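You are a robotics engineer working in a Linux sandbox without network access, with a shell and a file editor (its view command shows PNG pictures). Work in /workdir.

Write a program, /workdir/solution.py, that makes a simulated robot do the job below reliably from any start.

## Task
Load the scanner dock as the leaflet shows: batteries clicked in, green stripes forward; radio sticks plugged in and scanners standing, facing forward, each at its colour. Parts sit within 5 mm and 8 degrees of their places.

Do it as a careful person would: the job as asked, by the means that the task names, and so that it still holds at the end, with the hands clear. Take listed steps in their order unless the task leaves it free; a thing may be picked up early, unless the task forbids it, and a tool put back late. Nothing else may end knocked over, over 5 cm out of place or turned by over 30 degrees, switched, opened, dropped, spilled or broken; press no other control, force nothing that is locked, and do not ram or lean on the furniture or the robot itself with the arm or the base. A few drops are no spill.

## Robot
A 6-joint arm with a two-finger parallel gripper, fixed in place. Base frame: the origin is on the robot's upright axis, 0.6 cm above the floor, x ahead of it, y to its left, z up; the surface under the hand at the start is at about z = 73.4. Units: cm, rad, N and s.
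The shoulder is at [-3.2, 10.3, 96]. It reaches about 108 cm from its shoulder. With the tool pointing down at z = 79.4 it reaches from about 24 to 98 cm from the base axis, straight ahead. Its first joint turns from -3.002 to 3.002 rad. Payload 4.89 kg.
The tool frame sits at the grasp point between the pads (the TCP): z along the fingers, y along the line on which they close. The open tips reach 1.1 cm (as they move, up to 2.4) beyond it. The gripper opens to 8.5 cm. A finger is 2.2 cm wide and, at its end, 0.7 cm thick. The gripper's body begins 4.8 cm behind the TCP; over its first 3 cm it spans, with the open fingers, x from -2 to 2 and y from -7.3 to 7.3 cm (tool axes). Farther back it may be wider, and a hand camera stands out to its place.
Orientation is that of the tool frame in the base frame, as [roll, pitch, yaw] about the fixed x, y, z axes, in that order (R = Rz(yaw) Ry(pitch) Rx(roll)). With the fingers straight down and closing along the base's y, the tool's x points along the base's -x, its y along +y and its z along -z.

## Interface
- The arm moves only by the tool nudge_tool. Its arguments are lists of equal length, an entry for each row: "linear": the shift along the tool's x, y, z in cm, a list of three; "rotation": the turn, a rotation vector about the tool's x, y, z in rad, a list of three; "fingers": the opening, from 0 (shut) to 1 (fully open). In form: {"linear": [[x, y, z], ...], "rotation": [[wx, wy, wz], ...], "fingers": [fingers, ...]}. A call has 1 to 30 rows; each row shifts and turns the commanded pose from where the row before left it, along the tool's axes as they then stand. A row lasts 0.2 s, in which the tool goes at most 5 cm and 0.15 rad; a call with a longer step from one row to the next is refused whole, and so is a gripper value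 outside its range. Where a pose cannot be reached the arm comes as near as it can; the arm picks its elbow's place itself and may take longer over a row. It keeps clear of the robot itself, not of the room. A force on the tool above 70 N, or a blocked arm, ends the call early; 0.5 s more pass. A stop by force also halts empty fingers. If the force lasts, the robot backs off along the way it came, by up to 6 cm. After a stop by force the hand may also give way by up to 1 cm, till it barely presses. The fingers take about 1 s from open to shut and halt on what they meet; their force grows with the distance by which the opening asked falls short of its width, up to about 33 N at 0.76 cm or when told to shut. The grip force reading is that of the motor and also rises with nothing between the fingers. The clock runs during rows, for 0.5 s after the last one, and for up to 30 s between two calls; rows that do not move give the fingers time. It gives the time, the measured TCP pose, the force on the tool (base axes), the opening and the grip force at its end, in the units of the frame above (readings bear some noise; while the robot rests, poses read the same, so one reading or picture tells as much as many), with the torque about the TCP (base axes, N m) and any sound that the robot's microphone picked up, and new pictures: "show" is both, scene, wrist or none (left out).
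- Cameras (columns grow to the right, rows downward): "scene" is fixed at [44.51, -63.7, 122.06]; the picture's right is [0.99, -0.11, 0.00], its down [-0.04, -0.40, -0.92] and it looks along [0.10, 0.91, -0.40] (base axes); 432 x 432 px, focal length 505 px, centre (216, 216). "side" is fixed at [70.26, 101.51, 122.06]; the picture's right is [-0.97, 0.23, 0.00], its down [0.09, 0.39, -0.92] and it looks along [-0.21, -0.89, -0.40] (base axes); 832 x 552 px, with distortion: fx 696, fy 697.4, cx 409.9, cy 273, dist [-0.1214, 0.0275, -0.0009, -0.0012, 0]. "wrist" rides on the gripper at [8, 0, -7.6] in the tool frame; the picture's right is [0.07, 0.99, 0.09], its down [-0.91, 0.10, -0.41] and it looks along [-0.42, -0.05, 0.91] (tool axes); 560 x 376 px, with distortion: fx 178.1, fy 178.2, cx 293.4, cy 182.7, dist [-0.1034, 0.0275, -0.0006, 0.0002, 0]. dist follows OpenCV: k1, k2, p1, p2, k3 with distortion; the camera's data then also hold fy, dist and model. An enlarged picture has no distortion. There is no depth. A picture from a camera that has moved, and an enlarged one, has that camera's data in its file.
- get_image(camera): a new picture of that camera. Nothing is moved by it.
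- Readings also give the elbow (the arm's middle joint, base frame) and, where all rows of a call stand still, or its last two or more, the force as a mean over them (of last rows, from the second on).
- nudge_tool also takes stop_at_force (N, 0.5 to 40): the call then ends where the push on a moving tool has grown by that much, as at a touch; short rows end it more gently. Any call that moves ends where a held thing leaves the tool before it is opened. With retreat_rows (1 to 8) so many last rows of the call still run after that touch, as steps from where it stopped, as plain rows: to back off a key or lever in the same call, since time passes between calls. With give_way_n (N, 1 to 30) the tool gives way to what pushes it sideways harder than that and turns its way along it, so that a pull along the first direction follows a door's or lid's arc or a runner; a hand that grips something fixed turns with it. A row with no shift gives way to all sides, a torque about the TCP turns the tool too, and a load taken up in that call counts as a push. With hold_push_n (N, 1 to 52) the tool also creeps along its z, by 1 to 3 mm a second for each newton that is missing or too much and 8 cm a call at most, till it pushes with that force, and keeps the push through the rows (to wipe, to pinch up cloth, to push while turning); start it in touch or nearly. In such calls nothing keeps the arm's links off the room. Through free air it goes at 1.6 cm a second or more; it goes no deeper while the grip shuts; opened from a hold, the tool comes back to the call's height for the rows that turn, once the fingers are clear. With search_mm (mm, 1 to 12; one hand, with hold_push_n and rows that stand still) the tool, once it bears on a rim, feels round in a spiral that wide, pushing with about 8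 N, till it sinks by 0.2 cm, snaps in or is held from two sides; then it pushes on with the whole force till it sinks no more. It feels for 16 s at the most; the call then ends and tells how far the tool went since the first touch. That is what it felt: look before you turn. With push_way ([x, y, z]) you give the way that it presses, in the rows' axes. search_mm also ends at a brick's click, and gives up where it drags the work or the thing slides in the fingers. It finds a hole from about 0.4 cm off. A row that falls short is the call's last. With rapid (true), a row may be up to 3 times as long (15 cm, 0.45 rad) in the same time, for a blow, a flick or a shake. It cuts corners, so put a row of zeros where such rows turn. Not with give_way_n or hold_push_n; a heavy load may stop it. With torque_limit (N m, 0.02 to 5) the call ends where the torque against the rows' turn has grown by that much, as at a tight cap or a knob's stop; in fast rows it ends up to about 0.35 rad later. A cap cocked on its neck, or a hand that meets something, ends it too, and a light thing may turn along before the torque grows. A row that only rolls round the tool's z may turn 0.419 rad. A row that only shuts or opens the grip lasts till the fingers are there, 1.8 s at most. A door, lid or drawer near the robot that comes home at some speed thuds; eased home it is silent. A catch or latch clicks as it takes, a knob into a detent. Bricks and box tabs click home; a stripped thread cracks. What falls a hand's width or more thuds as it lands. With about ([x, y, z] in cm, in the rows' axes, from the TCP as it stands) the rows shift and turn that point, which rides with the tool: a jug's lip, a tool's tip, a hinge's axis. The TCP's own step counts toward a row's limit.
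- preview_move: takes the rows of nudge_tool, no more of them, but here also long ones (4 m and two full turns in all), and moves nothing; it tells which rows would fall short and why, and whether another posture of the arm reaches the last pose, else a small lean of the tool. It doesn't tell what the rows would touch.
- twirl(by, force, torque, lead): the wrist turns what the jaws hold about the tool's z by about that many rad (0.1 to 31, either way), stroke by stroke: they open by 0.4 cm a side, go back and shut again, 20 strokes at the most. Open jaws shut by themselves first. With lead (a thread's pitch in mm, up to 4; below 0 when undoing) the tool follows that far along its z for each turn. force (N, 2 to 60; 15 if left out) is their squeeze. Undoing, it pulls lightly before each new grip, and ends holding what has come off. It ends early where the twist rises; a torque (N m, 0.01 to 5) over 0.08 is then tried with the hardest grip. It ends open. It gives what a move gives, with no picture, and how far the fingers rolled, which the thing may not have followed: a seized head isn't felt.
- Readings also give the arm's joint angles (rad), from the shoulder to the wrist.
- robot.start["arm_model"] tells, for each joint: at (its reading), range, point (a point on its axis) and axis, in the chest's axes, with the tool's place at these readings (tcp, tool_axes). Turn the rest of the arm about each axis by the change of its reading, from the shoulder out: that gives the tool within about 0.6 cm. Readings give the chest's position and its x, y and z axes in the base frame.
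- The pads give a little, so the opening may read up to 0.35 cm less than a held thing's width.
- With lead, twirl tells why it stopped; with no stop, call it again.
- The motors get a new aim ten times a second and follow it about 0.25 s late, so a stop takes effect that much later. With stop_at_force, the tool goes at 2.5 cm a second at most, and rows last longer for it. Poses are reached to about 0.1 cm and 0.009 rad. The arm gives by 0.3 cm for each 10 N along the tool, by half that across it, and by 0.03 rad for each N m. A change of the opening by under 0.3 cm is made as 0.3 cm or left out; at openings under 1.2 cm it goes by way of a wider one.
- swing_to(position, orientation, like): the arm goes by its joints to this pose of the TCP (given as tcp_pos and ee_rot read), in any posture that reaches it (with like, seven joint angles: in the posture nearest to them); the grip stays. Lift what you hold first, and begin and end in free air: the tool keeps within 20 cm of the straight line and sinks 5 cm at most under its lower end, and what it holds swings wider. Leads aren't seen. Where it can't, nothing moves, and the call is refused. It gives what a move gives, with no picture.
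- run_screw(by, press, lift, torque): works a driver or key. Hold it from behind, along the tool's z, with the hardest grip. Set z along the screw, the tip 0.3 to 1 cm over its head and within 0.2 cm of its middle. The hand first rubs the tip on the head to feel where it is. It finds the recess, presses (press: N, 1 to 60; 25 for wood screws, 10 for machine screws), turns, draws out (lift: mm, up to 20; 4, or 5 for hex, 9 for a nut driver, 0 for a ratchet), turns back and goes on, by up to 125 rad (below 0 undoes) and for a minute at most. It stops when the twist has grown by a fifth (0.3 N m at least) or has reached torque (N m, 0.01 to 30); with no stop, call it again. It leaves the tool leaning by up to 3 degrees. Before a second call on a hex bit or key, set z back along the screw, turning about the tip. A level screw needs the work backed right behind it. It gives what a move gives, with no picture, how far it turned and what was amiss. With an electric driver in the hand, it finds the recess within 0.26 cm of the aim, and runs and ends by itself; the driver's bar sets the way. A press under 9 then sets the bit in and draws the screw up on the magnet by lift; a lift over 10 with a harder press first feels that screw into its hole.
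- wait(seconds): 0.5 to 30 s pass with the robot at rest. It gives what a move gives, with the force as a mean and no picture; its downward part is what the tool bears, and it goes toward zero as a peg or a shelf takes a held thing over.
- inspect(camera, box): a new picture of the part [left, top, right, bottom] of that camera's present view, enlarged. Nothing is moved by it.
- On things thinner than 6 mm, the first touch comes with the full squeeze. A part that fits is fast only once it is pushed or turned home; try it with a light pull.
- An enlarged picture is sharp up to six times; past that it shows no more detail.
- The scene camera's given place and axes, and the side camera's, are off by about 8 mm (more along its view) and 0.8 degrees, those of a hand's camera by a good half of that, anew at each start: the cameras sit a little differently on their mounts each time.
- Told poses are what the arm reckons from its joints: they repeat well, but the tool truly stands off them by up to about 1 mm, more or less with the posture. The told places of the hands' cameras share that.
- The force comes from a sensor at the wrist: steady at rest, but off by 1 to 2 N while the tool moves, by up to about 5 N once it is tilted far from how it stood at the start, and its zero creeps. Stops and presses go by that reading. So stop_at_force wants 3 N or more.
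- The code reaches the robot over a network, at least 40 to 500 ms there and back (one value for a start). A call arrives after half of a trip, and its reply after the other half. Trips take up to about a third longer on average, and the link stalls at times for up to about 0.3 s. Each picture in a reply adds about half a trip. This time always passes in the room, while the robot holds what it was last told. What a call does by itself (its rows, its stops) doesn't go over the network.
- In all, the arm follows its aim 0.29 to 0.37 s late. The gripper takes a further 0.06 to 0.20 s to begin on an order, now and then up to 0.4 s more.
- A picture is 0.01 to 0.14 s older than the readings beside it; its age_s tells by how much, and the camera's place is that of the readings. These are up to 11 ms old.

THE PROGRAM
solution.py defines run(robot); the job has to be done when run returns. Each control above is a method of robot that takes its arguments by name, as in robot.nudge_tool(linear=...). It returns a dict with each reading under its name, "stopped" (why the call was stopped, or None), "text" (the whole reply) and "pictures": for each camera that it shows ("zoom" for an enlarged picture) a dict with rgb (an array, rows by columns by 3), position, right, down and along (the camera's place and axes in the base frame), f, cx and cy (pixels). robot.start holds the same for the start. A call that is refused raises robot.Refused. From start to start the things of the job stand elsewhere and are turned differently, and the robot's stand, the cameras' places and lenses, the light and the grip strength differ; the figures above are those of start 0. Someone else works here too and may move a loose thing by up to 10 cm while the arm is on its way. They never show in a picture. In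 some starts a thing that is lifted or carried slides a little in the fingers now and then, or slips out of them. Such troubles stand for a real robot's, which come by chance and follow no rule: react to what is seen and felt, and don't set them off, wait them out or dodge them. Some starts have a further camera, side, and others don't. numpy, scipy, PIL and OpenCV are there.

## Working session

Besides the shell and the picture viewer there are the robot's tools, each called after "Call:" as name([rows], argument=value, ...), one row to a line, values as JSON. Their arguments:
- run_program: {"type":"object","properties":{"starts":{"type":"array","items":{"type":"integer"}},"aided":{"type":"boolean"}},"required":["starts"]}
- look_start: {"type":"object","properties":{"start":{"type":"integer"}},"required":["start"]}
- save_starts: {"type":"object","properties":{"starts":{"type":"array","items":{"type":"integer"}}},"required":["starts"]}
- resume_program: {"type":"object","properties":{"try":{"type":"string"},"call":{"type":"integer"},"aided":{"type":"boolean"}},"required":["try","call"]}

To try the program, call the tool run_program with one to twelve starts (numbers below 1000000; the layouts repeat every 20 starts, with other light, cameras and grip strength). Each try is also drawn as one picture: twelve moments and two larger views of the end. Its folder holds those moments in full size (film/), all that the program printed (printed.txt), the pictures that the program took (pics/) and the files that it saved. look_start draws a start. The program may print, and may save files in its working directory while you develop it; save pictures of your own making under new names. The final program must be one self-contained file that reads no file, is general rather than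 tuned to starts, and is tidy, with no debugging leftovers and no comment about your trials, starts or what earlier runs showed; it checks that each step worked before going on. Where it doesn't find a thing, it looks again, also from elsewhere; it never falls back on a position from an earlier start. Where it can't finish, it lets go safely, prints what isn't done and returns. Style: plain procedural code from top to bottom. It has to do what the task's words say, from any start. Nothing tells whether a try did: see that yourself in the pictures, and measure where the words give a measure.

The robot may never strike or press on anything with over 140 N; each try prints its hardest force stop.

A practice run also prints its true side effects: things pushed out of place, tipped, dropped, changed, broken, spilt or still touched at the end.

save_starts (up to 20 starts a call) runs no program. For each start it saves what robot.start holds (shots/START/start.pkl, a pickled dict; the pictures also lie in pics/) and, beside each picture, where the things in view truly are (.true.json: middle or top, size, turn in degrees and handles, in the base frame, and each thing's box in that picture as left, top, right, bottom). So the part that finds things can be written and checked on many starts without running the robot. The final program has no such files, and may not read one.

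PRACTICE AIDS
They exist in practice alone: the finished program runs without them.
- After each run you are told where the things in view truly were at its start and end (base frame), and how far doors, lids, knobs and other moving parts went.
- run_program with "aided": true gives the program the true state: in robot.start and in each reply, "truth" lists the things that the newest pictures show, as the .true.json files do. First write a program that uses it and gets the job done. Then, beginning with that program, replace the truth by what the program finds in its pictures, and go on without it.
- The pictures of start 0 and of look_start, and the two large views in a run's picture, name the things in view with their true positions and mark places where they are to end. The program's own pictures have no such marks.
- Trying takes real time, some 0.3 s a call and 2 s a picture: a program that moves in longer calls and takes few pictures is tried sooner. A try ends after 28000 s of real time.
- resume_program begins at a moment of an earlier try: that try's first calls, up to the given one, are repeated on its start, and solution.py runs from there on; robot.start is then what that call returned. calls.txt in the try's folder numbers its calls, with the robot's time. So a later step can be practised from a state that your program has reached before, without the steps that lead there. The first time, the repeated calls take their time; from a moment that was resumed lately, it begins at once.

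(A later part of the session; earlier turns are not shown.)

```bash
cd /workdir && ls && wc -l core.py && sed -n 1,420p core.py
```

```text
aided1.py
chk.py
chk10.py
chk11.py
chk12.py
chk2.py
chk3.py
chk4.py
chk5.py
chk5_new.txt
chk6.py
chk7.py
chk8.py
chk9.py
colstat.py
colstat2.py
core.py
core_026.py
core_031.py
core_v1.py
dev.py
dockpar.pkl
drop.py
e1.py
e2.py
e3.py
e4.py
e5.py
e6.py
e7.py
e8.py
ed.py
explib.py
fallset.pkl
fallset.py
fitdock.py
fithandle.py
fitheld.py
fitrest.py
geo.py
gripeval.py
gripset.pkl
gripset.py
mont.py
moved.py
ortho.py
pics
prof.py
runs
shots
solution.py
start0
summ.py
v.png
v1.png
vw.py
1305 core.py
"""Load the scanner dock: three batteries, then two radio sticks, then two scanners.

Things are found by fitting their outlines to pictures from the wrist camera. Poses are 4 x 4
matrices, lengths are in cm. A thing's frame lies in the middle of its foot, and its front is -y.
"""
from itertools import islice, product

import cv2
import numpy as np
from numpy.linalg import inv, norm
from scipy.spatial.transform import Rotation

X, Y, Z = np.eye(3)
DARK, YELLOW, BLUE, GREEN, LIGHT, ANY = range(6)
COLOUR_NAMES = {YELLOW: "yellow", BLUE: "blue"}
ROUGH_TABLE_HEIGHT = 74.0
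FULL_OPENING = 8.5
PLATE_BRIGHTNESS = 0.88
FIXTURE_SIZES = {"dock": (32, 13.2, 3.2), "tray": (18, 12, 2.6), "holder": (18, 12, 3.4)}
POCKET_FLOOR = 0.6
POCKETS = {"battery": ("tray", [(-5.4, 3), (0, 3), (5.4, 3)]),
           "stick": ("tray", [(-3.5, -3), (3.5, -3)]),
           "scanner": ("holder", [(-4.8, 0), (4.8, 0)])}
GRIP_POINTS = {"battery": (0, 0, 4.7), "stick": (0, 0, 3.5), "scanner": (0, -1.5, 13.2)}
# For each way to hold a part: its cost, the point between the pads, the axis on which they close, the width.
HOLDS = {"battery": [(0, (0, 0, 4.7), Y, 2.0), (4, (0, 0, 4.7), X, 3.6), (8, (0, 0, 3.3), Z, 6.6)],
         "stick": [(0, (0, 0, 3.5), Y, 1.1), (4, (0, 0, 3.5), X, 2.0), (8, (0, 0, 2.45), Z, 4.9)],
         "scanner": [(0, (0, -1.5, 12.7), X, 5.4), (8, (0, -0.1, 6.3), (0, 0.993, 0.118), 3.3),
                     (12, (0, 0, 2.0), Y, 4.8)]}
DOCK_FRONT = [(x, -3.2, 3.2) for x in (0, -11, 11)]
RESTING_SLOPES = (0, 20, 90, -90)
LEANING_SLOPES = (40, 60, -20, -40, -60)
DOUBT = 40
SEARCH_STEPS = {"battery": 0.2, "stick": 0.14, "scanner": 0.4}
SEARCH_PATTERN = [(0, 0), (1, 0), (-1, 0), (0, 0), (2, 0), (-2, 0), (0, 0), (0, 2), (0, -2), (0, 0), (3, 0), (-3, 0)]


# ---------------------------------------------------------------- poses

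def shift(offset):
    pose = np.eye(4)
    pose[:3, 3] = offset
    return pose


def turn(rotation_vector):
    pose = np.eye(4)
    pose[:3, :3] = Rotation.from_rotvec(rotation_vector).as_matrix()
    return pose


def turn_about(point, rotation_vector):
    return shift(point) @ turn(rotation_vector) @ shift(-np.asarray(point))


def apply(pose, points):
    return np.asarray(points) @ pose[:3, :3].T + pose[:3, 3]


def rotation_of(pose):
    return Rotation.from_matrix(pose[:3, :3]).as_rotvec()


def heading(vector):
    return np.arctan2(vector[1], vector[0])


def unit(vectors):
    return vectors / (norm(vectors, axis=-1, keepdims=True) + 1e-12)


def swing_between(start, end):
    """The shortest rotation that takes one unit vector to another."""
    return unit(np.cross(start, end)) * np.arccos(np.clip(np.dot(start, end), -1, 1))


def grid(xs, ys, zs):
    return np.stack(np.meshgrid(xs, ys, zs), axis=-1).reshape(-1, 3)


def area_round(centre, radius, step):
    ticks = np.arange(-radius, radius + step / 2, step)
    return centre + grid(ticks, ticks, [0])


def hand_down(yaw, pitch=0.0):
    """The tool pointing down with its camera towards yaw; a negative pitch lowers the camera."""
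    return turn(yaw * Z) @ turn(np.pi * X) @ turn(pitch * Y)


# ---------------------------------------------------------------- models of the things

def stations(half_length):
    count = int(np.clip(3 + 5 * half_length, 3, 12))
    return half_length * np.linspace(-0.85, 0.85, count)


def solid(centre, size, colour, radius=0.0):
    """A box with rounded edges. An edge sample holds point, direction, two normals, radius, colour."""
    centre, half, axes = np.array(centre, float), np.array(size) / 2, np.eye(3)
    core, edges = half - radius, []
    for axis, sign_a, sign_b in product(range(3), (-1, 1), (-1, 1)):
        a, b = sign_a * axes[axis - 2], sign_b * axes[axis - 1]
        for along in stations(core[axis]):
            edges.append([*(centre + (a + b) * core + along * axes[axis]), *axes[axis], *a, *b, radius, colour])
    return {"centre": centre, "half": half, "radius": radius, "colour": colour, "edges": np.array(edges)}


def post(centre, size, radius, slant):
    """A dark round post that slants forward within a box of that size."""
    across, back, up = turn(slant * X)[:3, :3].T
    edges = [[*(centre + along * up), *up, *(a * across), *(b * back), radius, DARK]
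             for a, b, along in product((-1, 1), (-1, 1), stations(size[2] / 2))]
    return dict(solid(centre, size, DARK, radius), edges=np.array(edges))


def mark(centre, size, colour, normal):
    """Edge samples of a flat rectangle on a face."""
    half, axes, edges = np.array(size) / 2, np.eye(3), []
    first, second = np.flatnonzero(half)
    for (axis, other), sign in product([(first, second), (second, first)], (-1, 1)):
        outward = sign * axes[other]
        for along in stations(half[axis]):
            edges.append([*(centre + outward * half + along * axes[axis]), *axes[axis], *normal, *outward, 0, colour])
    return np.array(edges)


def shapes_of(kind, colour):
    """The solids and marks of a kind of thing; the first solid is its main body."""
    if kind == "battery":
        return [solid((0, 0, 3.3), (3.6, 2, 6.6), DARK, 0.23)], [mark((0, -1.01, 5.26), (3, 0, 1.75), GREEN, -Y)]
    if kind == "stick":
        return ([solid((0, 0, 2.9), (2, 1.1, 4), colour, 0.25), solid((0, 0, 0.45), (1.2, 0.45, 0.9), ANY, 0.1)],
                [mark((0, 0.565 * side, 4.03), (1.6, 0, 0.74), ANY, side * Y) for side in (-1, 1)])
    if kind == "scanner":
        return ([solid((0, -1.93, 13.5), (5.4, 9, 4.6), colour, 1.5), solid((0, -6, 13.5), (5.6, 1.4, 4.8), DARK, 0.6),
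                 solid((0, 0, 1.8), (4, 4.8, 3.6), DARK, 0.6), post((0, -0.2, 7.4), (3.4, 3.8, 7.6), 1.62, 0.125)],
                [mark((0, -6.72, 13.5), (4, 0, 2.4), ANY, -Y), mark((0, 0.17, 15.86), (1.6, 0.6, 0), ANY, Z)])
    size = FIXTURE_SIZES[kind]
    if kind != "dock":
        return [solid((0, 0, size[2] / 2), size, DARK)], []
    solids, marks = [dict(solid((0, 0, size[2] / 2), size, LIGHT, 0.6), edges=np.zeros((0, 14)))], []
    for side, tint in ((-1, YELLOW), (1, BLUE)):
        solids.append(solid((12.4 * side, 2.2, 4.9), (5.35, 6.15, 3.4), tint))
        marks.append(mark((5.5 * side, -3.6, 3.23), (4, 3.2, 0), tint, Z))
        marks.append(mark((5.5 * side, -3.6, 3.23), (2.6, 2, 0), LIGHT, Z))
    for x in (-5.4, 0, 5.4):
        solids.append(solid((x, 3.2, 4.5), (4.6, 3.02, 2.6), DARK))
        marks.append(mark((x, 1.67, 4.39), (2.4, 0, 0.87), GREEN, -Y))
    return solids, marks


def new_thing(name, kind, colour=DARK, pose=np.eye(4), stands_in=None):
    solids, marks = shapes_of(kind, colour)
    boxes = np.array([[s["centre"] - s["half"], s["centre"] + s["half"]] for s in solids])
    insets = np.array([[[inset], [-inset]] for inset in (0.02 + 0.45 * s["radius"] for s in solids)])
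    return {"name": name, "kind": kind, "colour": colour, "pose": pose, "stands_in": stands_in,
            "solids": solids, "marks": marks, "boxes": boxes, "opaque": boxes + insets, "clicked": False}


def hand_boxes(opening):
    """Opposite corners, in the tool frame, of boxes around fingers, links, body, camera and wrist."""
    tip, inner = finger_reach(opening), opening / 2
    finger = [[(-1.1, inner, tip - 3.8), (1.1, inner + 0.75, tip)],
              [(-0.8, inner + 0.7, tip - 4.0), (0.8, inner + 1.5, tip - 0.5)],
              [(-2, inner, tip - 5.5), (2, inner + 2.6, tip - 3.5)],
              [(-2, inner, -9), (2, min(inner + 4.2, 7.3), tip - 5.5)]]
    body = [[(-2, -4, -7.8), (2, 4, -4.8)], [(-6.2, -3.9, -19), (3.9, 3.9, -7.6)],
            [(6.3, -2, -11.5), (11, 2, -7.7)], [(-6, -6, -30), (6, 6, -19)]]
    return np.concatenate([finger, np.multiply(finger, (1, -1, 1)), body])


def finger_reach(opening):
    return np.interp(opening, (0, 2, 5.4, 7, FULL_OPENING), (2.4, 2.35, 2.0, 1.6, 1.1))


def box_points(boxes, count=2):
    """A grid of points through each of the boxes."""
    shares = grid(*[np.linspace(0, 1, count)] * 3)
    return (boxes[:, :1] + shares * (boxes[:, 1:] - boxes[:, :1])).reshape(-1, 3)


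def middle(thing):
    return apply(thing["pose"], thing["solids"][0]["centre"])


def resting(part, attitude, spot):
    """The pose in which a part with that attitude rests on the spot."""
    corners = apply(attitude, box_points(part["boxes"]))
    return shift(spot - np.append(corners[:, :2].mean(axis=0), corners[:, 2].min())) @ attitude


def lying(face, slope=0.0):
    """The attitude of a part on one of its four sides, its top end raised by the slope."""
    return turn((np.pi / 2 - slope) * X) @ turn(face * np.pi / 2 * Z)


def contents(job, fixture):
    return [thing for thing in job["things"].values() if thing["stands_in"] == fixture["name"]]


def others(job, part):
    return [thing for thing in job["things"].values() if not part or thing["name"] != part["name"]]


def inside(things, points, margin):
    """Which of the points lie within the margin of one of the things."""
    found = np.zeros(len(points), bool)
    for thing in things:
        x, y, z = apply(inv(thing["pose"]), points).T
        for low, high in thing["boxes"] + [[-margin], [margin]]:
            found |= (low[0] < x) & (x < high[0]) & (low[1] < y) & (y < high[1]) & (low[2] < z) & (z < high[2])
    return found


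def set_pose(job, thing, pose):
    """Note a thing's new pose; what stands in it goes along."""
    change = pose @ inv(thing["pose"])
    for moved in [thing, *contents(job, thing)]:
        moved["pose"] = change @ moved["pose"]


# ---------------------------------------------------------------- moving the arm

def tool_pose(reading):
    pose = shift(reading["tcp_pos"])
    pose[:3, :3] = Rotation.from_euler("xyz", reading["ee_rot"]).as_matrix()
    return pose


def arm_dimensions(start):
    model = start["arm_model"]
    point, axis = np.array(model["point"]), np.array(model["axis"])
    return {"base": point[0] + start["chest position"],
            "offset": (point[5] - point[0]) @ axis[1],
            "span": sum(norm(np.cross(point[b] - point[a], axis[1])) for a, b in ((1, 3), (3, 4))),
            "wrist": abs((point[6] - point[5]) @ axis[5]),
            "hand": (model["tcp"] - point[5]) @ axis[6]}


def posture(job, pose):
    """For a tool pose: how far the arm could still stretch, the last joint's angle, the sideways lean."""
    arm, rot = job["arm"], pose[:3, :3]
    wrist = pose[:3, 3] - arm["hand"] * rot[:, 2] - arm["base"]
    swing = heading(wrist) - np.arcsin(min(arm["offset"] / norm(wrist[:2]), 1))
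    across = turn(swing * Z)[:3, 1]
    link = unit(np.cross(rot[:, 2], across))
    spare = arm["span"] - norm(np.cross(wrist - arm["wrist"] * link, across))
    return spare, np.arctan2(link @ rot[:, 1], -link @ rot[:, 0]), abs(rot[:, 2] @ across)


def cramped(job, pose):
    """Whether the arm would meet the robot's own body."""
    return posture(job, pose)[0] > 50 or norm(pose[:2, 3]) < 38


def reachable(job, pose):
    spare, roll, lean = posture(job, pose)
    return spare > 1.0 and abs(roll) < 2.96 and lean < 0.9 and not cramped(job, pose)


def within_reach(job, pose):
    """The pose, shifted towards the robot or away from it as far as the arm demands."""
    outward = unit(pose[:3, 3] * (1, 1, 0))
    for _ in range(60):
        if posture(job, pose)[0] > 1.0 and not cramped(job, pose):
            break
        pose = shift((0.5 if cramped(job, pose) else -0.5) * outward) @ pose
    return pose


def run_rows(job, poses, **options):
    """Take the tool through the poses, one row each, and keep track of what it holds.

    Rows count from the pose last commanded, the aim, about which the measured pose scatters a little.
    """
    steps = [inv(a) @ b for a, b in zip([job["aim"], *poses], poses)]
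    reply = job["robot"].nudge_tool(linear=[step[:3, 3].round(6).tolist() for step in steps],
                                    rotation=[rotation_of(step).round(6).tolist() for step in steps],
                                    fingers=[job["opening"] / FULL_OPENING] * len(steps), **options)
    job["tool"], job["width"] = tool_pose(reply), reply["width"]
    miss = (poses[-1] - job["tool"])[:3, 3]
    job["aim"] = job["tool"] if reply["stopped"] or norm(miss) > 0.15 else shift(0.6 * miss) @ job["tool"]
    part = job["held"]
    if part:
        part["pose"] = job["tool"] @ part["in_hand"]
        part["clicked"] |= any(sound in str(reply.get("heard")) for sound in ("snap", "click"))
        if reply["width"] < part["gripped_width"] - 0.4 or "left the tool" in (reply["stopped"] or ""):
            job["held"] = None
            raise RuntimeError("it slipped out of the fingers")
    return reply


def line(job, start, goal, pace):
    """Poses along a straight line, turning the way round that the last joint allows."""
    yaw, goal_yaw = heading(start[:3, 1]), heading(goal[:3, 1])
    lean = turn(-yaw * Z) @ turn(rotation_of(start))
    tipping = rotation_of(inv(lean) @ turn(-goal_yaw * Z) @ goal)
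    spin = goal_yaw - yaw
    spin -= 2 * np.pi * np.round((spin + posture(job, goal)[1] - posture(job, start)[1]) / (2 * np.pi))
    way = goal[:3, 3] - start[:3, 3]
    count = int(max(norm(way) / pace, (abs(spin) + norm(tipping)) / 0.13)) + 1
    return [shift(start[:3, 3] + share * way) @ turn((yaw + share * spin) * Z) @ lean @ turn(share * tipping)
            for share in np.arange(1, count + 1) / count]


def move(job, goal, pace=4.0):
    """Go straight to the goal through free air."""
    for _ in range(6):
        poses = line(job, job["aim"], goal, pace)
        reply = run_rows(job, poses[:30])
        if reply["stopped"]:
            raise RuntimeError("the arm was " + reply["stopped"])
        if len(poses) <= 30 and norm(job["tool"][:3, 3] - goal[:3, 3]) < 0.5:
            return
    raise RuntimeError("the arm did not reach its goal")


def feel_towards(job, goal, force, pace=0.5):
    """Go slowly to the goal; tell whether something was touched on the way."""
    pace = max(pace, norm((goal - job["tool"])[:3, 3]) / 29)
    return bool(run_rows(job, line(job, job["aim"], goal, pace), stop_at_force=force)["stopped"])


def set_fingers(job, opening):
    job["opening"] = opening
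    run_rows(job, [job["aim"]] * 2)


def hang(job, pose):
    """How far the hand and its load reach below the TCP."""
    points = box_points(hand_boxes(job["width"]))
    if job["held"]:
        points = np.vstack([points, apply(job["held"]["in_hand"], box_points(job["held"]["boxes"]))])
    return max(2.4, -(points @ pose[2, :3]).min())


def skyline(job, start, end):
    """The height of the tallest thing near the way between two points."""
    way, top = np.linspace(start[:2], end[:2], 20), job["table"]
    for thing in others(job, job["held"]):
        points = apply(thing["pose"], box_points(thing["boxes"], 3))
        near = norm(points[:, None, :2] - way, axis=2).min(axis=1) < 13
        top = points[near, 2].max(initial=top)
    return top


def overhang(job, pose):
    """How far the hand reaches into the space behind the row of things, where the leaflet leans."""
    if not job["leaflet"]:
        return 0.0
    foot, normal = job["leaflet"]
    return max(0.0, ((apply(pose, box_points(hand_boxes(4.0)[4:])) - foot) @ normal).max())


def collides(job, pose, openings, margin, part=None):
    """Whether the hand at this pose would come within the margin of the table or of any thing but the part."""
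    points = apply(pose, np.vstack([box_points(hand_boxes(opening), 5) for opening in openings]))
    return points[:, 2].min() < job["table"] + margin or inside(others(job, part), points, margin).any()


def travel(job, goal):
    """Rise above all that is in the way, cross over with the hand upright, and come down to the goal."""
    start = job["tool"]
    upright = [shift(pose[:3, 3]) @ hand_down(heading(pose[:3, 1]) + np.pi / 2) for pose in (start, goal)]
    stops = [start, goal] if norm(rotation_of(inv(start) @ goal)) < 0.3 else [start, *upright, goal]
    nearest = min(line(job, *upright, 4.0), key=lambda pose: norm(pose[:2, 3]))
    if cramped(job, nearest):
        stops = [start, upright[0], nearest, upright[1], goal]
    height = skyline(job, start[:3, 3], goal[:3, 3]) + 2.5 + max(hang(job, pose) for pose in stops)
    for pose in stops:
        stop = within_reach(job, shift(max(height - pose[2, 3], 0) * Z) @ pose)
        change = inv(job["tool"]) @ stop
        if norm(change[:3, 3]) > 0.5 or norm(rotation_of(change)) > 0.05:
            move(job, stop)
    if norm(job["tool"][:3, 3] - goal[:3, 3]) > 0.2:
        move(job, goal)


# ---------------------------------------------------------------- pictures

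def camera_pose(picture):
    pose = shift(picture["position"])
    axes = np.column_stack([picture["right"], picture["down"], picture["along"]])
    pose[:3, :3] = Rotation.from_matrix(axes).as_matrix()
    return pose


def white_of(rgb):
    """The colour of the pale table, against which all other colours are judged."""
    pixels = rgb.reshape(-1, 3).astype(np.float32)
    level = pixels.min(axis=1)
    low, high = np.percentile(level, (70, 92))
    return np.median(pixels[(level >= low) & (level <= high)], axis=0)


def ramp(values, zero, one):
    return np.clip((values - zero) / (one - zero), 0, 1)


def colour_maps(image):
    """How well each pixel fits each of the colours, from 0 to 1."""
    red, green, blue = np.moveaxis(image, 2, 0)
    level = image.max(axis=2) + 0.05
    maps = np.ones((ANY + 1, *level.shape), np.float32)
    maps[YELLOW] = ramp((np.minimum(red, 1.2 * green) - blue) / level, 0.2, 0.35)
    maps[BLUE] = ramp((blue - np.maximum(red, green)) / level, 0.14, 0.25)
    maps[GREEN] = ramp((green - np.maximum(red, blue)) / level, 0.08, 0.18)
    maps[DARK] = ramp(level, 0.8, 0.6) * ramp(np.ptp(image, axis=2) / level, 0.36, 0.22) * (1 - maps[GREEN])
    maps[LIGHT] = 1 - maps[:LIGHT].max(axis=0)
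    return maps


def develop(job, picture):
    """Turn an enlarged wrist picture into a view that things can be fitted to."""
    image = cv2.GaussianBlur(picture["rgb"].astype(np.float32), (0, 0), 0.8) / job["white"]
    return {"image": image, "colours": colour_maps(cv2.GaussianBlur(image, (0, 0), 0.8)),
            "grain": np.median(norm(image[:, 2:] - image[:, :-2], axis=2)),
            "camera": camera_pose(picture), "f": picture["f"],
            "centre": np.array([picture["cx"], picture["cy"]]) - 0.5,
```

```bash
cd /workdir && sed -n 420,860p core.py
```

```text
            "centre": np.array([picture["cx"], picture["cy"]]) - 0.5,
            "tool": job["tool"], "width": job["width"]}


def look(job, point, radius):
    """A view of what lies within about that radius of the point."""
    lens = job["lens"]
    seen = apply(inv(job["tool"] @ job["mount"]), point)
    ray = seen[:2] / seen[2]
    k1, k2 = lens.get("dist", (0, 0))[:2]
    pixel = ray * (1 + k1 * (ray @ ray) + k2 * (ray @ ray) ** 2) * lens["f"] + (lens["cx"], lens["cy"])
    size = np.array(lens["rgb"].shape[1::-1])
    half = size * np.clip(radius / seen[2] * lens["f"] / size[1], 0.09, 0.45)
    pixel = np.clip(pixel, half, size - half)
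    box = np.concatenate([pixel - half, pixel + half]).round().astype(int).tolist()
    return develop(job, job["robot"].inspect(camera="wrist", box=box)["pictures"]["zoom"])


def vantage(job, point, yaws, height, pitches=(0, -0.3, -0.6)):
    """A free tool pose at least that far above the point, from which the camera sees it past the fingers."""
    yaws = [*yaws, heading(job["arm"]["base"] - point)]
    for rise, pitch, yaw in product((height, height + 6, max(height, 24)), pitches, yaws):
        pose = shift(point) @ hand_down(yaw, pitch) @ shift((0.25 * rise - 6, 0, -rise))
        if reachable(job, pose) and overhang(job, pose) < 2 and not collides(job, pose, [job["opening"]], 2):
            break
    return within_reach(job, pose)


def look_from(job, pose, point, radius):
    travel(job, pose)
    return look(job, point, radius)


# ---------------------------------------------------------------- fitting models to views

def project(job, view, points):
    seen = apply(inv(view["camera"] @ job["mount_error"]), points)
    return seen[..., :2] / np.maximum(seen[..., 2:], 0.1) * view["f"] + view["centre"]


def read(image, pixels):
    index = np.clip(np.rint(pixels).astype(int), 0, np.array(image.shape[1::-1]) - 1)
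    return image[index[..., 1], index[..., 0]]


def read_colour(view, pixels, colours):
    index = np.clip(np.rint(pixels).astype(int), 0, np.array(view["image"].shape[1::-1]) - 1)
    return view["colours"][colours, index[..., 1], index[..., 0]]


def in_picture(view, pixels):
    return ((pixels > 3) & (pixels < np.array(view["image"].shape[1::-1]) - 4)).all(axis=-1)


def hidden(points, eye, pose, boxes, up_to=1.0):
    """Which of the points have one of the boxes in their line of sight, up to that share of the way to the eye."""
    back = inv(pose)
    points = apply(back, points)[:, None, None]
    shares = (boxes - points) / (apply(back, eye) - points + 1e-9)
    enter, leave = shares.min(axis=2).max(axis=2), shares.max(axis=2).min(axis=2)
    return (np.minimum(leave, up_to) > np.maximum(enter, 0)).any(axis=1)


def outline(thing, eye, soft_edges):
    """Points on the edges of a thing that face the eye: place, direction, outward way and colour within."""
    rot, eye = thing["pose"][:3, :3], apply(inv(thing["pose"]), eye)
    edges = np.vstack([s["edges"] for s in thing["solids"]] + thing["marks"])
    flat = np.arange(len(edges)) >= sum(len(s["edges"]) for s in thing["solids"])
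    point, along, a, b, radius = edges[:, :3], edges[:, 3:6], edges[:, 6:9], edges[:, 9:12], edges[:, 12]
    over_a, over_b = ((eye - point) * a).sum(axis=1), ((eye - point) * b).sum(axis=1)
    sees_a, sees_b = over_a > radius, over_b > radius
    graze = np.arccos(np.minimum(radius / np.hypot(over_a, over_b), 1))
    angle = np.where(sees_a & sees_b, np.pi / 4, np.arctan2(over_b, over_a) + np.where(sees_a, graze, -graze))
    angle = np.where(flat, np.pi / 2, angle)[:, None]
    outward = np.cos(angle) * a + np.sin(angle) * b
    shown = np.where(soft_edges | (radius == 0), sees_a | sees_b, sees_a ^ sees_b)
    shown = np.where(flat, over_a > 0.2 * norm(eye - point, axis=1), shown)
    point = apply(thing["pose"], point + radius[:, None] * outward)
    return np.column_stack([point, along @ rot.T, outward @ rot.T, edges[:, 13]])[shown]


def visible_edges(job, view, group, soft_edges=False):
    """The outline of a group of things, less what is hidden: points, their normals in the picture, colours."""
    eye = (view["camera"] @ job["mount_error"])[:3, 3]
    edges = np.vstack([outline(thing, eye, soft_edges) for thing in group])
    edges = edges[in_picture(view, project(job, view, edges[:, :3]))]
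    edges = edges[~hidden(edges[:, :3], eye, view["tool"], hand_boxes(view["width"] + 0.1), up_to=0.8)]
    if job["held"] and job["held"]["name"] != group[0]["name"]:
        edges = edges[~hidden(edges[:, :3], eye, job["held"]["pose"], job["held"]["boxes"])]
    for thing in {**job["things"], **{thing["name"]: thing for thing in group}}.values():
        edges = edges[~hidden(edges[:, :3], eye, thing["pose"], thing["opaque"])]
    pixels = project(job, view, edges[:, :3])
    normals = unit(project(job, view, edges[:, :3] + 0.01 * edges[:, 3:6]) - pixels)[:, ::-1] * (1, -1)
    outward = project(job, view, edges[:, :3] + 0.01 * edges[:, 6:9]) - pixels
    normals[(normals * outward).sum(axis=1) < 0] *= -1
    return edges[:, :3], normals, edges[:, 9].astype(int)


def edge_gaps(job, view, thing, reach):
    """Points of a thing's outline, their normals, and how many pixels off the pictured edge lies (or nan)."""
    points, normals, colours = visible_edges(job, view, [thing])
    if not len(points):
        return points, normals, np.zeros(0)
    reach = max(3, round(reach * view["f"] / norm(points.mean(axis=0) - view["camera"][:3, 3])))
    steps = np.arange(-reach - 3, reach + 3.1, 0.5)
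    comb = project(job, view, points)[:, None] + steps[:, None] * normals[:, None]
    sideways = normals[:, None, ::-1] * (1, -1)
    profile = np.mean([cv2.remap(view["image"], (comb + k * sideways).astype(np.float32), None, cv2.INTER_LINEAR,
                                 borderMode=cv2.BORDER_REPLICATE) for k in (-3, -1.5, 0, 1.5, 3)], axis=0)
    slope = norm(profile[:, 7:-3] - profile[:, 3:-7], axis=2)
    before, here, after = slope[:, :-2], slope[:, 1:-1], slope[:, 2:]
    fit = read_colour(view, comb, colours[:, None])
    inner, outer, steps = fit[:, :-12], fit[:, 12:], steps[6:-6]
    peak = (here >= before) & (here > after) & (here > max(1.5 * view["grain"], 0.02)) & (inner > 0.4)
    merit = peak * np.sqrt(here) * inner * (1 - 0.6 * outer) * np.exp(-(steps / reach) ** 2)
    best = np.arange(len(points)), merit.argmax(axis=1)
    bend = np.minimum(before[best] - 2 * here[best] + after[best], -1e-6)
    gaps = steps[best[1]] + 0.25 * (before[best] - after[best]) / bend
    return points, normals, np.where(merit[best] > 0, gaps, np.nan)


def support(job, thing, views, doubt=4):
    """The share of a thing's outline that the views bear out; the doubt counts against a thing barely in sight."""
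    gaps = np.concatenate([edge_gaps(job, view, thing, 0)[2] for view in views])
    return (np.abs(gaps) < 1.6).sum() / (len(gaps) + doubt)


def edge_equations(job, view, thing, reach):
    """How each gap shrinks as the thing moves (own axes) and as the camera moves, and the gaps."""
    points, normals, gaps = edge_gaps(job, view, thing, reach)
    found = ~np.isnan(gaps)
    points, normals, gaps = points[found], normals[found], gaps[found]
    camera = view["camera"] @ job["mount_error"]
    seen = apply(inv(camera), points)
    scale = view["f"] / seen[:, 2:]
    pull = np.column_stack([normals, -(normals * seen[:, :2]).sum(axis=1) / seen[:, 2]]) * scale
    own_pull = pull @ camera[:3, :3].T @ thing["pose"][:3, :3]
    lever = (points - middle(thing)) @ thing["pose"][:3, :3]
    return np.column_stack([own_pull, np.cross(lever, own_pull), -pull, -np.cross(seen, pull), gaps, scale])


def refine(job, thing, views, spread, reach=0.4, mount_spread=(1e-6,) * 6):
    """Fit a thing's pose to the views. The spread says how far it may shift and turn along its own axes."""
    stiffness = 1 / np.square([*spread, *mount_spread])
    pivot, moved = thing["solids"][0]["centre"], np.zeros(12)
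    for reach in np.geomspace(reach, 0.06, 7):
        table = np.vstack([edge_equations(job, view, thing, reach) for view in views])
        slopes, gaps, tolerance = table[:, :12], table[:, 12], np.maximum(0.3 * reach * table[:, 13], 0.7)
        step = np.zeros(12)
        for _ in range(8):
            weighted = slopes.T / (1 + ((gaps - slopes @ step) / tolerance) ** 2) / tolerance ** 2
            step = np.linalg.solve(weighted @ slopes + np.diag(stiffness), weighted @ gaps - stiffness * moved)
        moved += step
        set_pose(job, thing, thing["pose"] @ shift(step[:3]) @ turn_about(pivot, step[3:6]))
        job["mount_error"] = job["mount_error"] @ shift(step[6:9]) @ turn(step[9:])
    return support(job, thing, views)


def rough_scores(job, group, views, offsets, slack, doubt=8):
    """How well the views match the group when it is shifted by each offset, give or take the slack."""
    total, count = np.zeros(len(offsets)), doubt
    for view in views:
        points, normals, colours = visible_edges(job, view, group, soft_edges=True)
        margin = normals * max(1.5, slack * view["f"] / norm(middle(group[0]) - view["camera"][:3, 3]))
        pixels = project(job, view, points + offsets[:, None])
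        inner, outer = read(view["image"], pixels - margin), read(view["image"], pixels + margin)
        contrast = ramp(norm(inner - outer, axis=2) / (norm(inner, axis=2) + 0.1), 0.03, 0.25)
        total += (contrast * read_colour(view, pixels - margin, colours)).sum(axis=1)
        count += len(points)
    return total / count


def unmarked(thing):
    """The thing without the marks whose side is not known beforehand."""
    return dict(thing, marks=[]) if thing["kind"] == "battery" else dict(thing)


def placed(group, change):
    return [dict(thing, pose=change @ thing["pose"]) for thing in group]


def detect(job, group, views, spots, step):
    """Slide and spin a group of things over the spots; give the best matches as (score, change of pose)."""
    probes = [(apply(thing["pose"], s["centre"]), s["colour"], s["half"].min())
              for thing in group for s in thing["solids"][:1 if thing["kind"] in POCKETS else None]
              if s["colour"] < GREEN]
    probes.sort(key=lambda probe: -probe[1])
    pivot, centre = probes[0][0], spots.mean(axis=0)
    masks = [(point, view, colour_mask(view, colour, size, centre)) for point, colour, size in probes for view in views]
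    spots = spots * (1, 1, 0) + pivot[2] * Z
    corners = np.vstack([apply(thing["pose"], box_points(thing["boxes"])) for thing in group])
    turns = int(np.clip(4 * norm((corners - pivot)[:, :2], axis=1).max() / step, 16, 200))
    matches = []
    for yaw in np.linspace(0, 2 * np.pi, turns, endpoint=False):
        spin, left = turn(yaw * Z) @ shift(-pivot), spots
        for point, view, mask in masks:
            left = left[read(mask, project(job, view, left + apply(spin, point))) > 0]
        tiles = np.round((left - centre)[:, :2] / 8) @ (1, 1000)
        for tile in np.unique(tiles):
            near = left[tiles == tile]
            seed = near.mean(axis=0)
            scores = rough_scores(job, placed(group, shift(seed) @ spin), views, near - seed, 0.7 * step, DOUBT)
            matches.append((scores.max(), shift(near[scores.argmax()]) @ spin))
    return sorted(matches, key=lambda match: -match[0])


def colour_mask(view, colour, size, place):
    """Where the view shows the colour, with gaps of about that size filled in. Parts may cover what is dark."""
    width = 2 * int(1.5 * size * view["f"] / norm(place - view["camera"][:3, 3])) + 1
    mask = (view["colours"][[DARK, YELLOW, BLUE] if colour == DARK else [colour]].max(axis=0) > 0.5).astype(np.uint8)
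    mask = cv2.morphologyEx(mask, cv2.MORPH_CLOSE, np.ones((width, width), np.uint8))
    return np.pad(mask[1:-1, 1:-1], 1)


# ---------------------------------------------------------------- finding the dock, tray and holder

FLAT_ON_TABLE = (1, 1, 0.002, 0.0002, 0.0002, 0.1)
NEAR_THE_TABLE = (1, 1, 0.05, 0.0002, 0.0002, 0.1)
AT_ANY_HEIGHT = (1, 1, 2, 0.0002, 0.0002, 0.1)
FREE = (0.3, 0.3, 0.3, 0.1, 0.1, 0.1)


def stocked(job, kind):
    """The ways in which a fixture may be filled, each as a group of things."""
    if kind in job["things"]:
        fixture = job["things"][kind]
        return [[fixture, *contents(job, fixture)], [fixture]]
    fixture, groups = new_thing(kind, kind, pose=shift(job["table"] * Z)), []
    for colours in ((YELLOW, BLUE), (BLUE, YELLOW))[:1 if kind == "dock" else 2]:
        group = [fixture]
        for part_kind, (home, pockets) in POCKETS.items():
            for number, pocket in enumerate(pockets if home == kind else []):
                colour = DARK if part_kind == "battery" else colours[number]
                name = f"{COLOUR_NAMES[colour]} {part_kind}" if colour != DARK else f"battery {number + 1}"
                group.append(new_thing(name, part_kind, colour, fixture["pose"] @ shift((*pocket, POCKET_FLOOR)), kind))
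        groups.append(group)
    return groups


def match_fixture(job, kind, view, centre, radius):
    """The fixture and its contents as they stand in the view, or None. A known one cannot have gone far."""
    known = job["things"].get(kind)
    spots = area_round(middle(known), 28 if kind == "dock" else 18, 0.5) if known else area_round(centre, radius, 0.5)
    matches = [(score, change, group) for group in stocked(job, kind)
               for score, change in detect(job, list(map(unmarked, group)), [view], spots, 0.5)
               if not known or norm(rotation_of(change)) < 1.5]
    score, change, group = max(matches, key=lambda match: match[0], default=(0, None, None))
    if score < 0.35:
        return None
    group = placed(group, change)
    things = [thing for thing in job["things"].values() if thing["stands_in"] != kind] + group
    trial_job = dict(job, things={thing["name"]: thing for thing in things})
    share = refine(trial_job, group[0], [view], FLAT_ON_TABLE if job["calibrated"] else AT_ANY_HEIGHT, 1.0)
    return group if share > 0.5 else None


def remeasure(job, fixture, views):
    """Fit a fixture at its noted pose or a little off. Tell whether it is still there, as far as the views can show."""
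    if sum(len(visible_edges(job, view, [fixture])[0]) for view in views) < 50:
        return True
    trial_job = dict(job, things={thing["name"]: thing for thing in others(job, fixture)})
    trial = dict(fixture, name="trial")
    share = refine(trial_job, trial, views, NEAR_THE_TABLE)
    if share < 0.8:
        spins = np.outer(np.linspace(-0.15, 0.15, 7), Z)
        near = nearby_matches(trial_job, trial, views, 0 * Z, spins, area_round(0 * Z, 2, 0.25), 0.2)
        nudged_share, nudged = best_fit(trial_job, near[:2], views, NEAR_THE_TABLE, 0.4)
        if nudged_share > share + 0.1:
            share, trial = nudged_share - 0.1, nudged
    if share > 0.55:
        set_pose(job, fixture, trial["pose"])
    return share > 0.55


def find_fixture(job, kind, view, centre):
    """If a fixture shows in a wide view, make sure of it from above, and note it with its contents."""
    group = match_fixture(job, kind, view, centre, 40)
    if group:
        centre = np.mean([middle(thing) for thing in group], axis=0)
        pose = vantage(job, centre, [], 26, pitches=(-0.3, -0.6))
        view = look_from(job, pose, centre, FIXTURE_SIZES[kind][0] / 2 + 6)
        group = match_fixture(job, kind, view, centre, 20)
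    if group and kind in job["things"]:
        set_pose(job, job["things"][kind], group[0]["pose"])
    elif group:
        job["things"].update((thing["name"], thing) for thing in group)
    return bool(group)


def survey(job, kinds):
    """Look over the table from high up, from one place after another. Tell whether these fixtures were found."""
    base, missing = job["arm"]["base"] * (1, 1, 0), list(kinds)
    known = job["things"].get(kinds[0], job["things"].get("dock"))
    first = heading((known["pose"] if known else job["tool"])[:3, 3] - base)
    for radius, swing in product((74, 62), (0, -0.4, 0.4, -0.8, 0.8, -1.2, 1.2, -1.6, 1.6)):
        bearing = np.clip(first, -1.1, 1.1) + swing
        if abs(bearing) < 1.25:
            centre = base + apply(turn(bearing * Z), (radius, 0, job["table"]))
            pose = vantage(job, centre, [bearing + np.pi], 38, pitches=[(54 - radius) / 60])
            view = look_from(job, pose, centre, 25)
            missing = [kind for kind in missing if not find_fixture(job, kind, view, centre)]
            if not missing:
                return True
    return False


def calibrate(job):
    """View the dock from several sides to learn the table's height, the light and how the camera truly sits."""
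    dock = job["things"]["dock"]
    centre = apply(dock["pose"], (0, 0, 4))
    yaw = heading(job["arm"]["base"] - centre)
    views = [look_from(job, vantage(job, centre, [yaw + swing], height, pitches=[pitch]), centre, 11)
             for swing, height, pitch in ((0, 28, 0), (1.5, 15, 0), (0, 15, -0.5), (0, 12, 0), (-1.7, 15, 0))]
    for reach in (1.2, 0.3):
        refine(job, dock, views, AT_ANY_HEIGHT, reach, mount_spread=(0.5, 0.5, 0.5, 0.01, 0.01, 0.01))
    if min(support(job, dock, [view]) for view in views) > 0.5:
        plate = np.vstack([read(view["image"], project(job, view, apply(dock["pose"], DOCK_FRONT))) for view in views])
        job["white"] = job["white"] * np.median(plate.max(axis=1)) / PLATE_BRIGHTNESS
        job["table"], job["calibrated"] = dock["pose"][2, 3], True
    else:
        job["mount_error"] = np.eye(4)


def find_everything(job):
    for _ in range(3):
        if not survey(job, ["dock"]):
            raise LookupError("could not find the dock")
        calibrate(job)
        if job["calibrated"]:
            break
        job["things"].clear()
    else:
        raise RuntimeError("the views of the dock do not agree")
    if not survey(job, ["tray", "holder"]):
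        raise LookupError("could not find the holders with the parts")
    dock, tray, holder = (job["things"][kind]["pose"][:3, 3] for kind in FIXTURE_SIZES)
    behind = unit(np.cross(holder - tray, Z))
    behind *= np.sign(behind @ (dock - job["arm"]["base"]))
    job["leaflet"] = (dock + 10 * behind, unit(behind - 0.5 * Z))


# ---------------------------------------------------------------- finding a part

def nearby_matches(job, part, views, pivot, rotations, offsets, slack):
    """For each rotation about the pivot, the part at the offset that matches the views best; best first."""
    matches = []
    for rotation in rotations:
        swing = turn_about(apply(part["pose"], pivot), rotation)
        scores = rough_scores(job, placed([part], swing), views, offsets, slack)
        scores -= 0.02 * norm(offsets, axis=1) + 0.2 * norm(rotation)
        matches.append((scores.max(), *placed([part], shift(offsets[scores.argmax()]) @ swing)))
    return [thing for _, thing in sorted(matches, key=lambda match: -match[0])]


def best_fit(job, trials, views, spread, reach):
    """Refine each trial pose of a part; give the best one's support and that trial."""
    fits = [(refine(job, trial, views, spread, reach), trial) for trial in trials]
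    return max(fits, key=lambda fit: fit[0], default=(0, None))


def fit_level(job, part, views):
    """Fit the part as resting squarely on the face that it is nearest to resting on."""
    axis = np.abs(part["pose"][2, :3]).argmax()
    up = part["pose"][:3, axis] * np.sign(part["pose"][2, axis])
    trials = placed([part], turn_about(middle(part), swing_between(up, Z)))
    return best_fit(job, trials, views, (0.3, 0.3, 0.3, *(0.015 + 0.1 * np.eye(3)[axis])), 0.4)


def fit_part(job, part, views):
    """Fit a part near its noted pose, or leaning there, and settle which way round it is."""
    ticks, leans = np.linspace(-0.8, 0.8, 9), np.linspace(-0.36, 0.36, 7)
    near = nearby_matches(job, unmarked(part), views, 0 * Z, [0 * Z], grid(ticks, ticks, [0]), 0.15)
    share, trial = fit_level(job, near[0], views)
    if share < 0.75:
        offsets = grid(1.5 * ticks, 1.5 * ticks, np.arange(-0.6, 2.8, 0.3))
        near += nearby_matches(job, unmarked(part), views, 0 * Z, grid(leans, leans, [0]), offsets, 0.25)[:6]
        leaning_share, leaning = best_fit(job, near, views, FREE, 0.6)
        if leaning_share > share + 0.1:
            share, trial = leaning_share - 0.1, leaning
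    if share < 0.5 or support(job, trial, views, DOUBT) < 0.3 or not vacant(job, part, trial["pose"]):
        return False
    flips = {"battery": (0 * Z, Z, X, Y), "stick": (0 * Z, X), "scanner": (0 * Z, Y)}[part["kind"]]
    turned = [dict(part, pose=trial["pose"] @ turn_about(part["solids"][0]["centre"], np.pi * axis)) for axis in flips]
    evidence = stripe_share if part["kind"] == "battery" else support
    part["pose"] = max(turned, key=lambda thing: evidence(job, thing, views) + 0.05 * (thing is turned[0]))["pose"]
    part["front_known"] = part["kind"] != "battery" or stripe_share(job, part, views) > 0.4
    if part["kind"] == "battery" and part["front_known"]:
        refine(job, part, views, (0.1, 0.1, 0.1, 0.01, 0.01, 0.01), 0.15)
    return True


def stripe_share(job, battery, views):
    """How much of a battery's stripe shows green in the best of the views."""
    shares = []
    for view in views:
        points, normals, colours = visible_edges(job, view, [battery])
        pixels = (project(job, view, points) - 3 * normals)[colours == GREEN]
        shares.append(read_colour(view, pixels, GREEN).sum() / len(battery["marks"][0]))
    return max(shares)


def look_from_two_sides(job, point, aside, height, radius):
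    inward = heading(job["arm"]["base"] - point)
    yaws = sorted(heading(aside) + np.array([-np.pi, np.pi]) / 2, key=lambda yaw: -np.cos(yaw - inward))
    return [look_from(job, vantage(job, point + way * aside, yaws, height), point, radius) for way in (-1, 1)]


def crosswise(job, point):
    """The level direction across the line from the robot to the point."""
    return unit(np.cross(Z, point - job["arm"]["base"]))


def examine(job, part):
    """View a part closely from two sides and measure its pose. Tell whether it is there."""
    pose = part["pose"]
    standing = pose[2, 2] > 0.8
    point = apply(pose, GRIP_POINTS[part["kind"]] if standing else part["boxes"].reshape(-1, 3).mean(axis=0))
    if part["kind"] == "scanner":
        views = look_from_two_sides(job, point, 5 * crosswise(job, point), *((11, 7) if standing else (16, 10)))
    else:
        faces = pose[:3, 1] if abs(pose[2, 1]) < 0.7 else crosswise(job, point)
        views = look_from_two_sides(job, point, 9 * unit(faces * (1, 1, 0)), 9, 5)
    return fit_part(job, part, views)


def without_known_edges(job, part, view):
    """The view with nothing dark on the fingers or along other dark things' edges, lest these pass for the part."""
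    keep = np.ones(view["image"].shape[:2], np.float32)
    points, _, edge_colours = visible_edges(job, view, others(job, part))
    for pixel in project(job, view, points[edge_colours == DARK]):
        cv2.circle(keep, pixel.round().astype(int).tolist(), 4, 0, -1)
    for box in hand_boxes(view["width"])[[0, 1, 2, 4, 5, 6]] + [[-0.3], [0.3]]:
        corners = project(job, view, apply(view["tool"], box_points(box[None])))
        cv2.fillConvexPoly(keep, cv2.convexHull(corners.astype(np.int32)), 0)
    colours = view["colours"].copy()
    colours[DARK] *= keep
    return dict(view, colours=colours)


def distinct(trials):
    """The trial poses of a part, less those that fill much the same space as an earlier one."""
```

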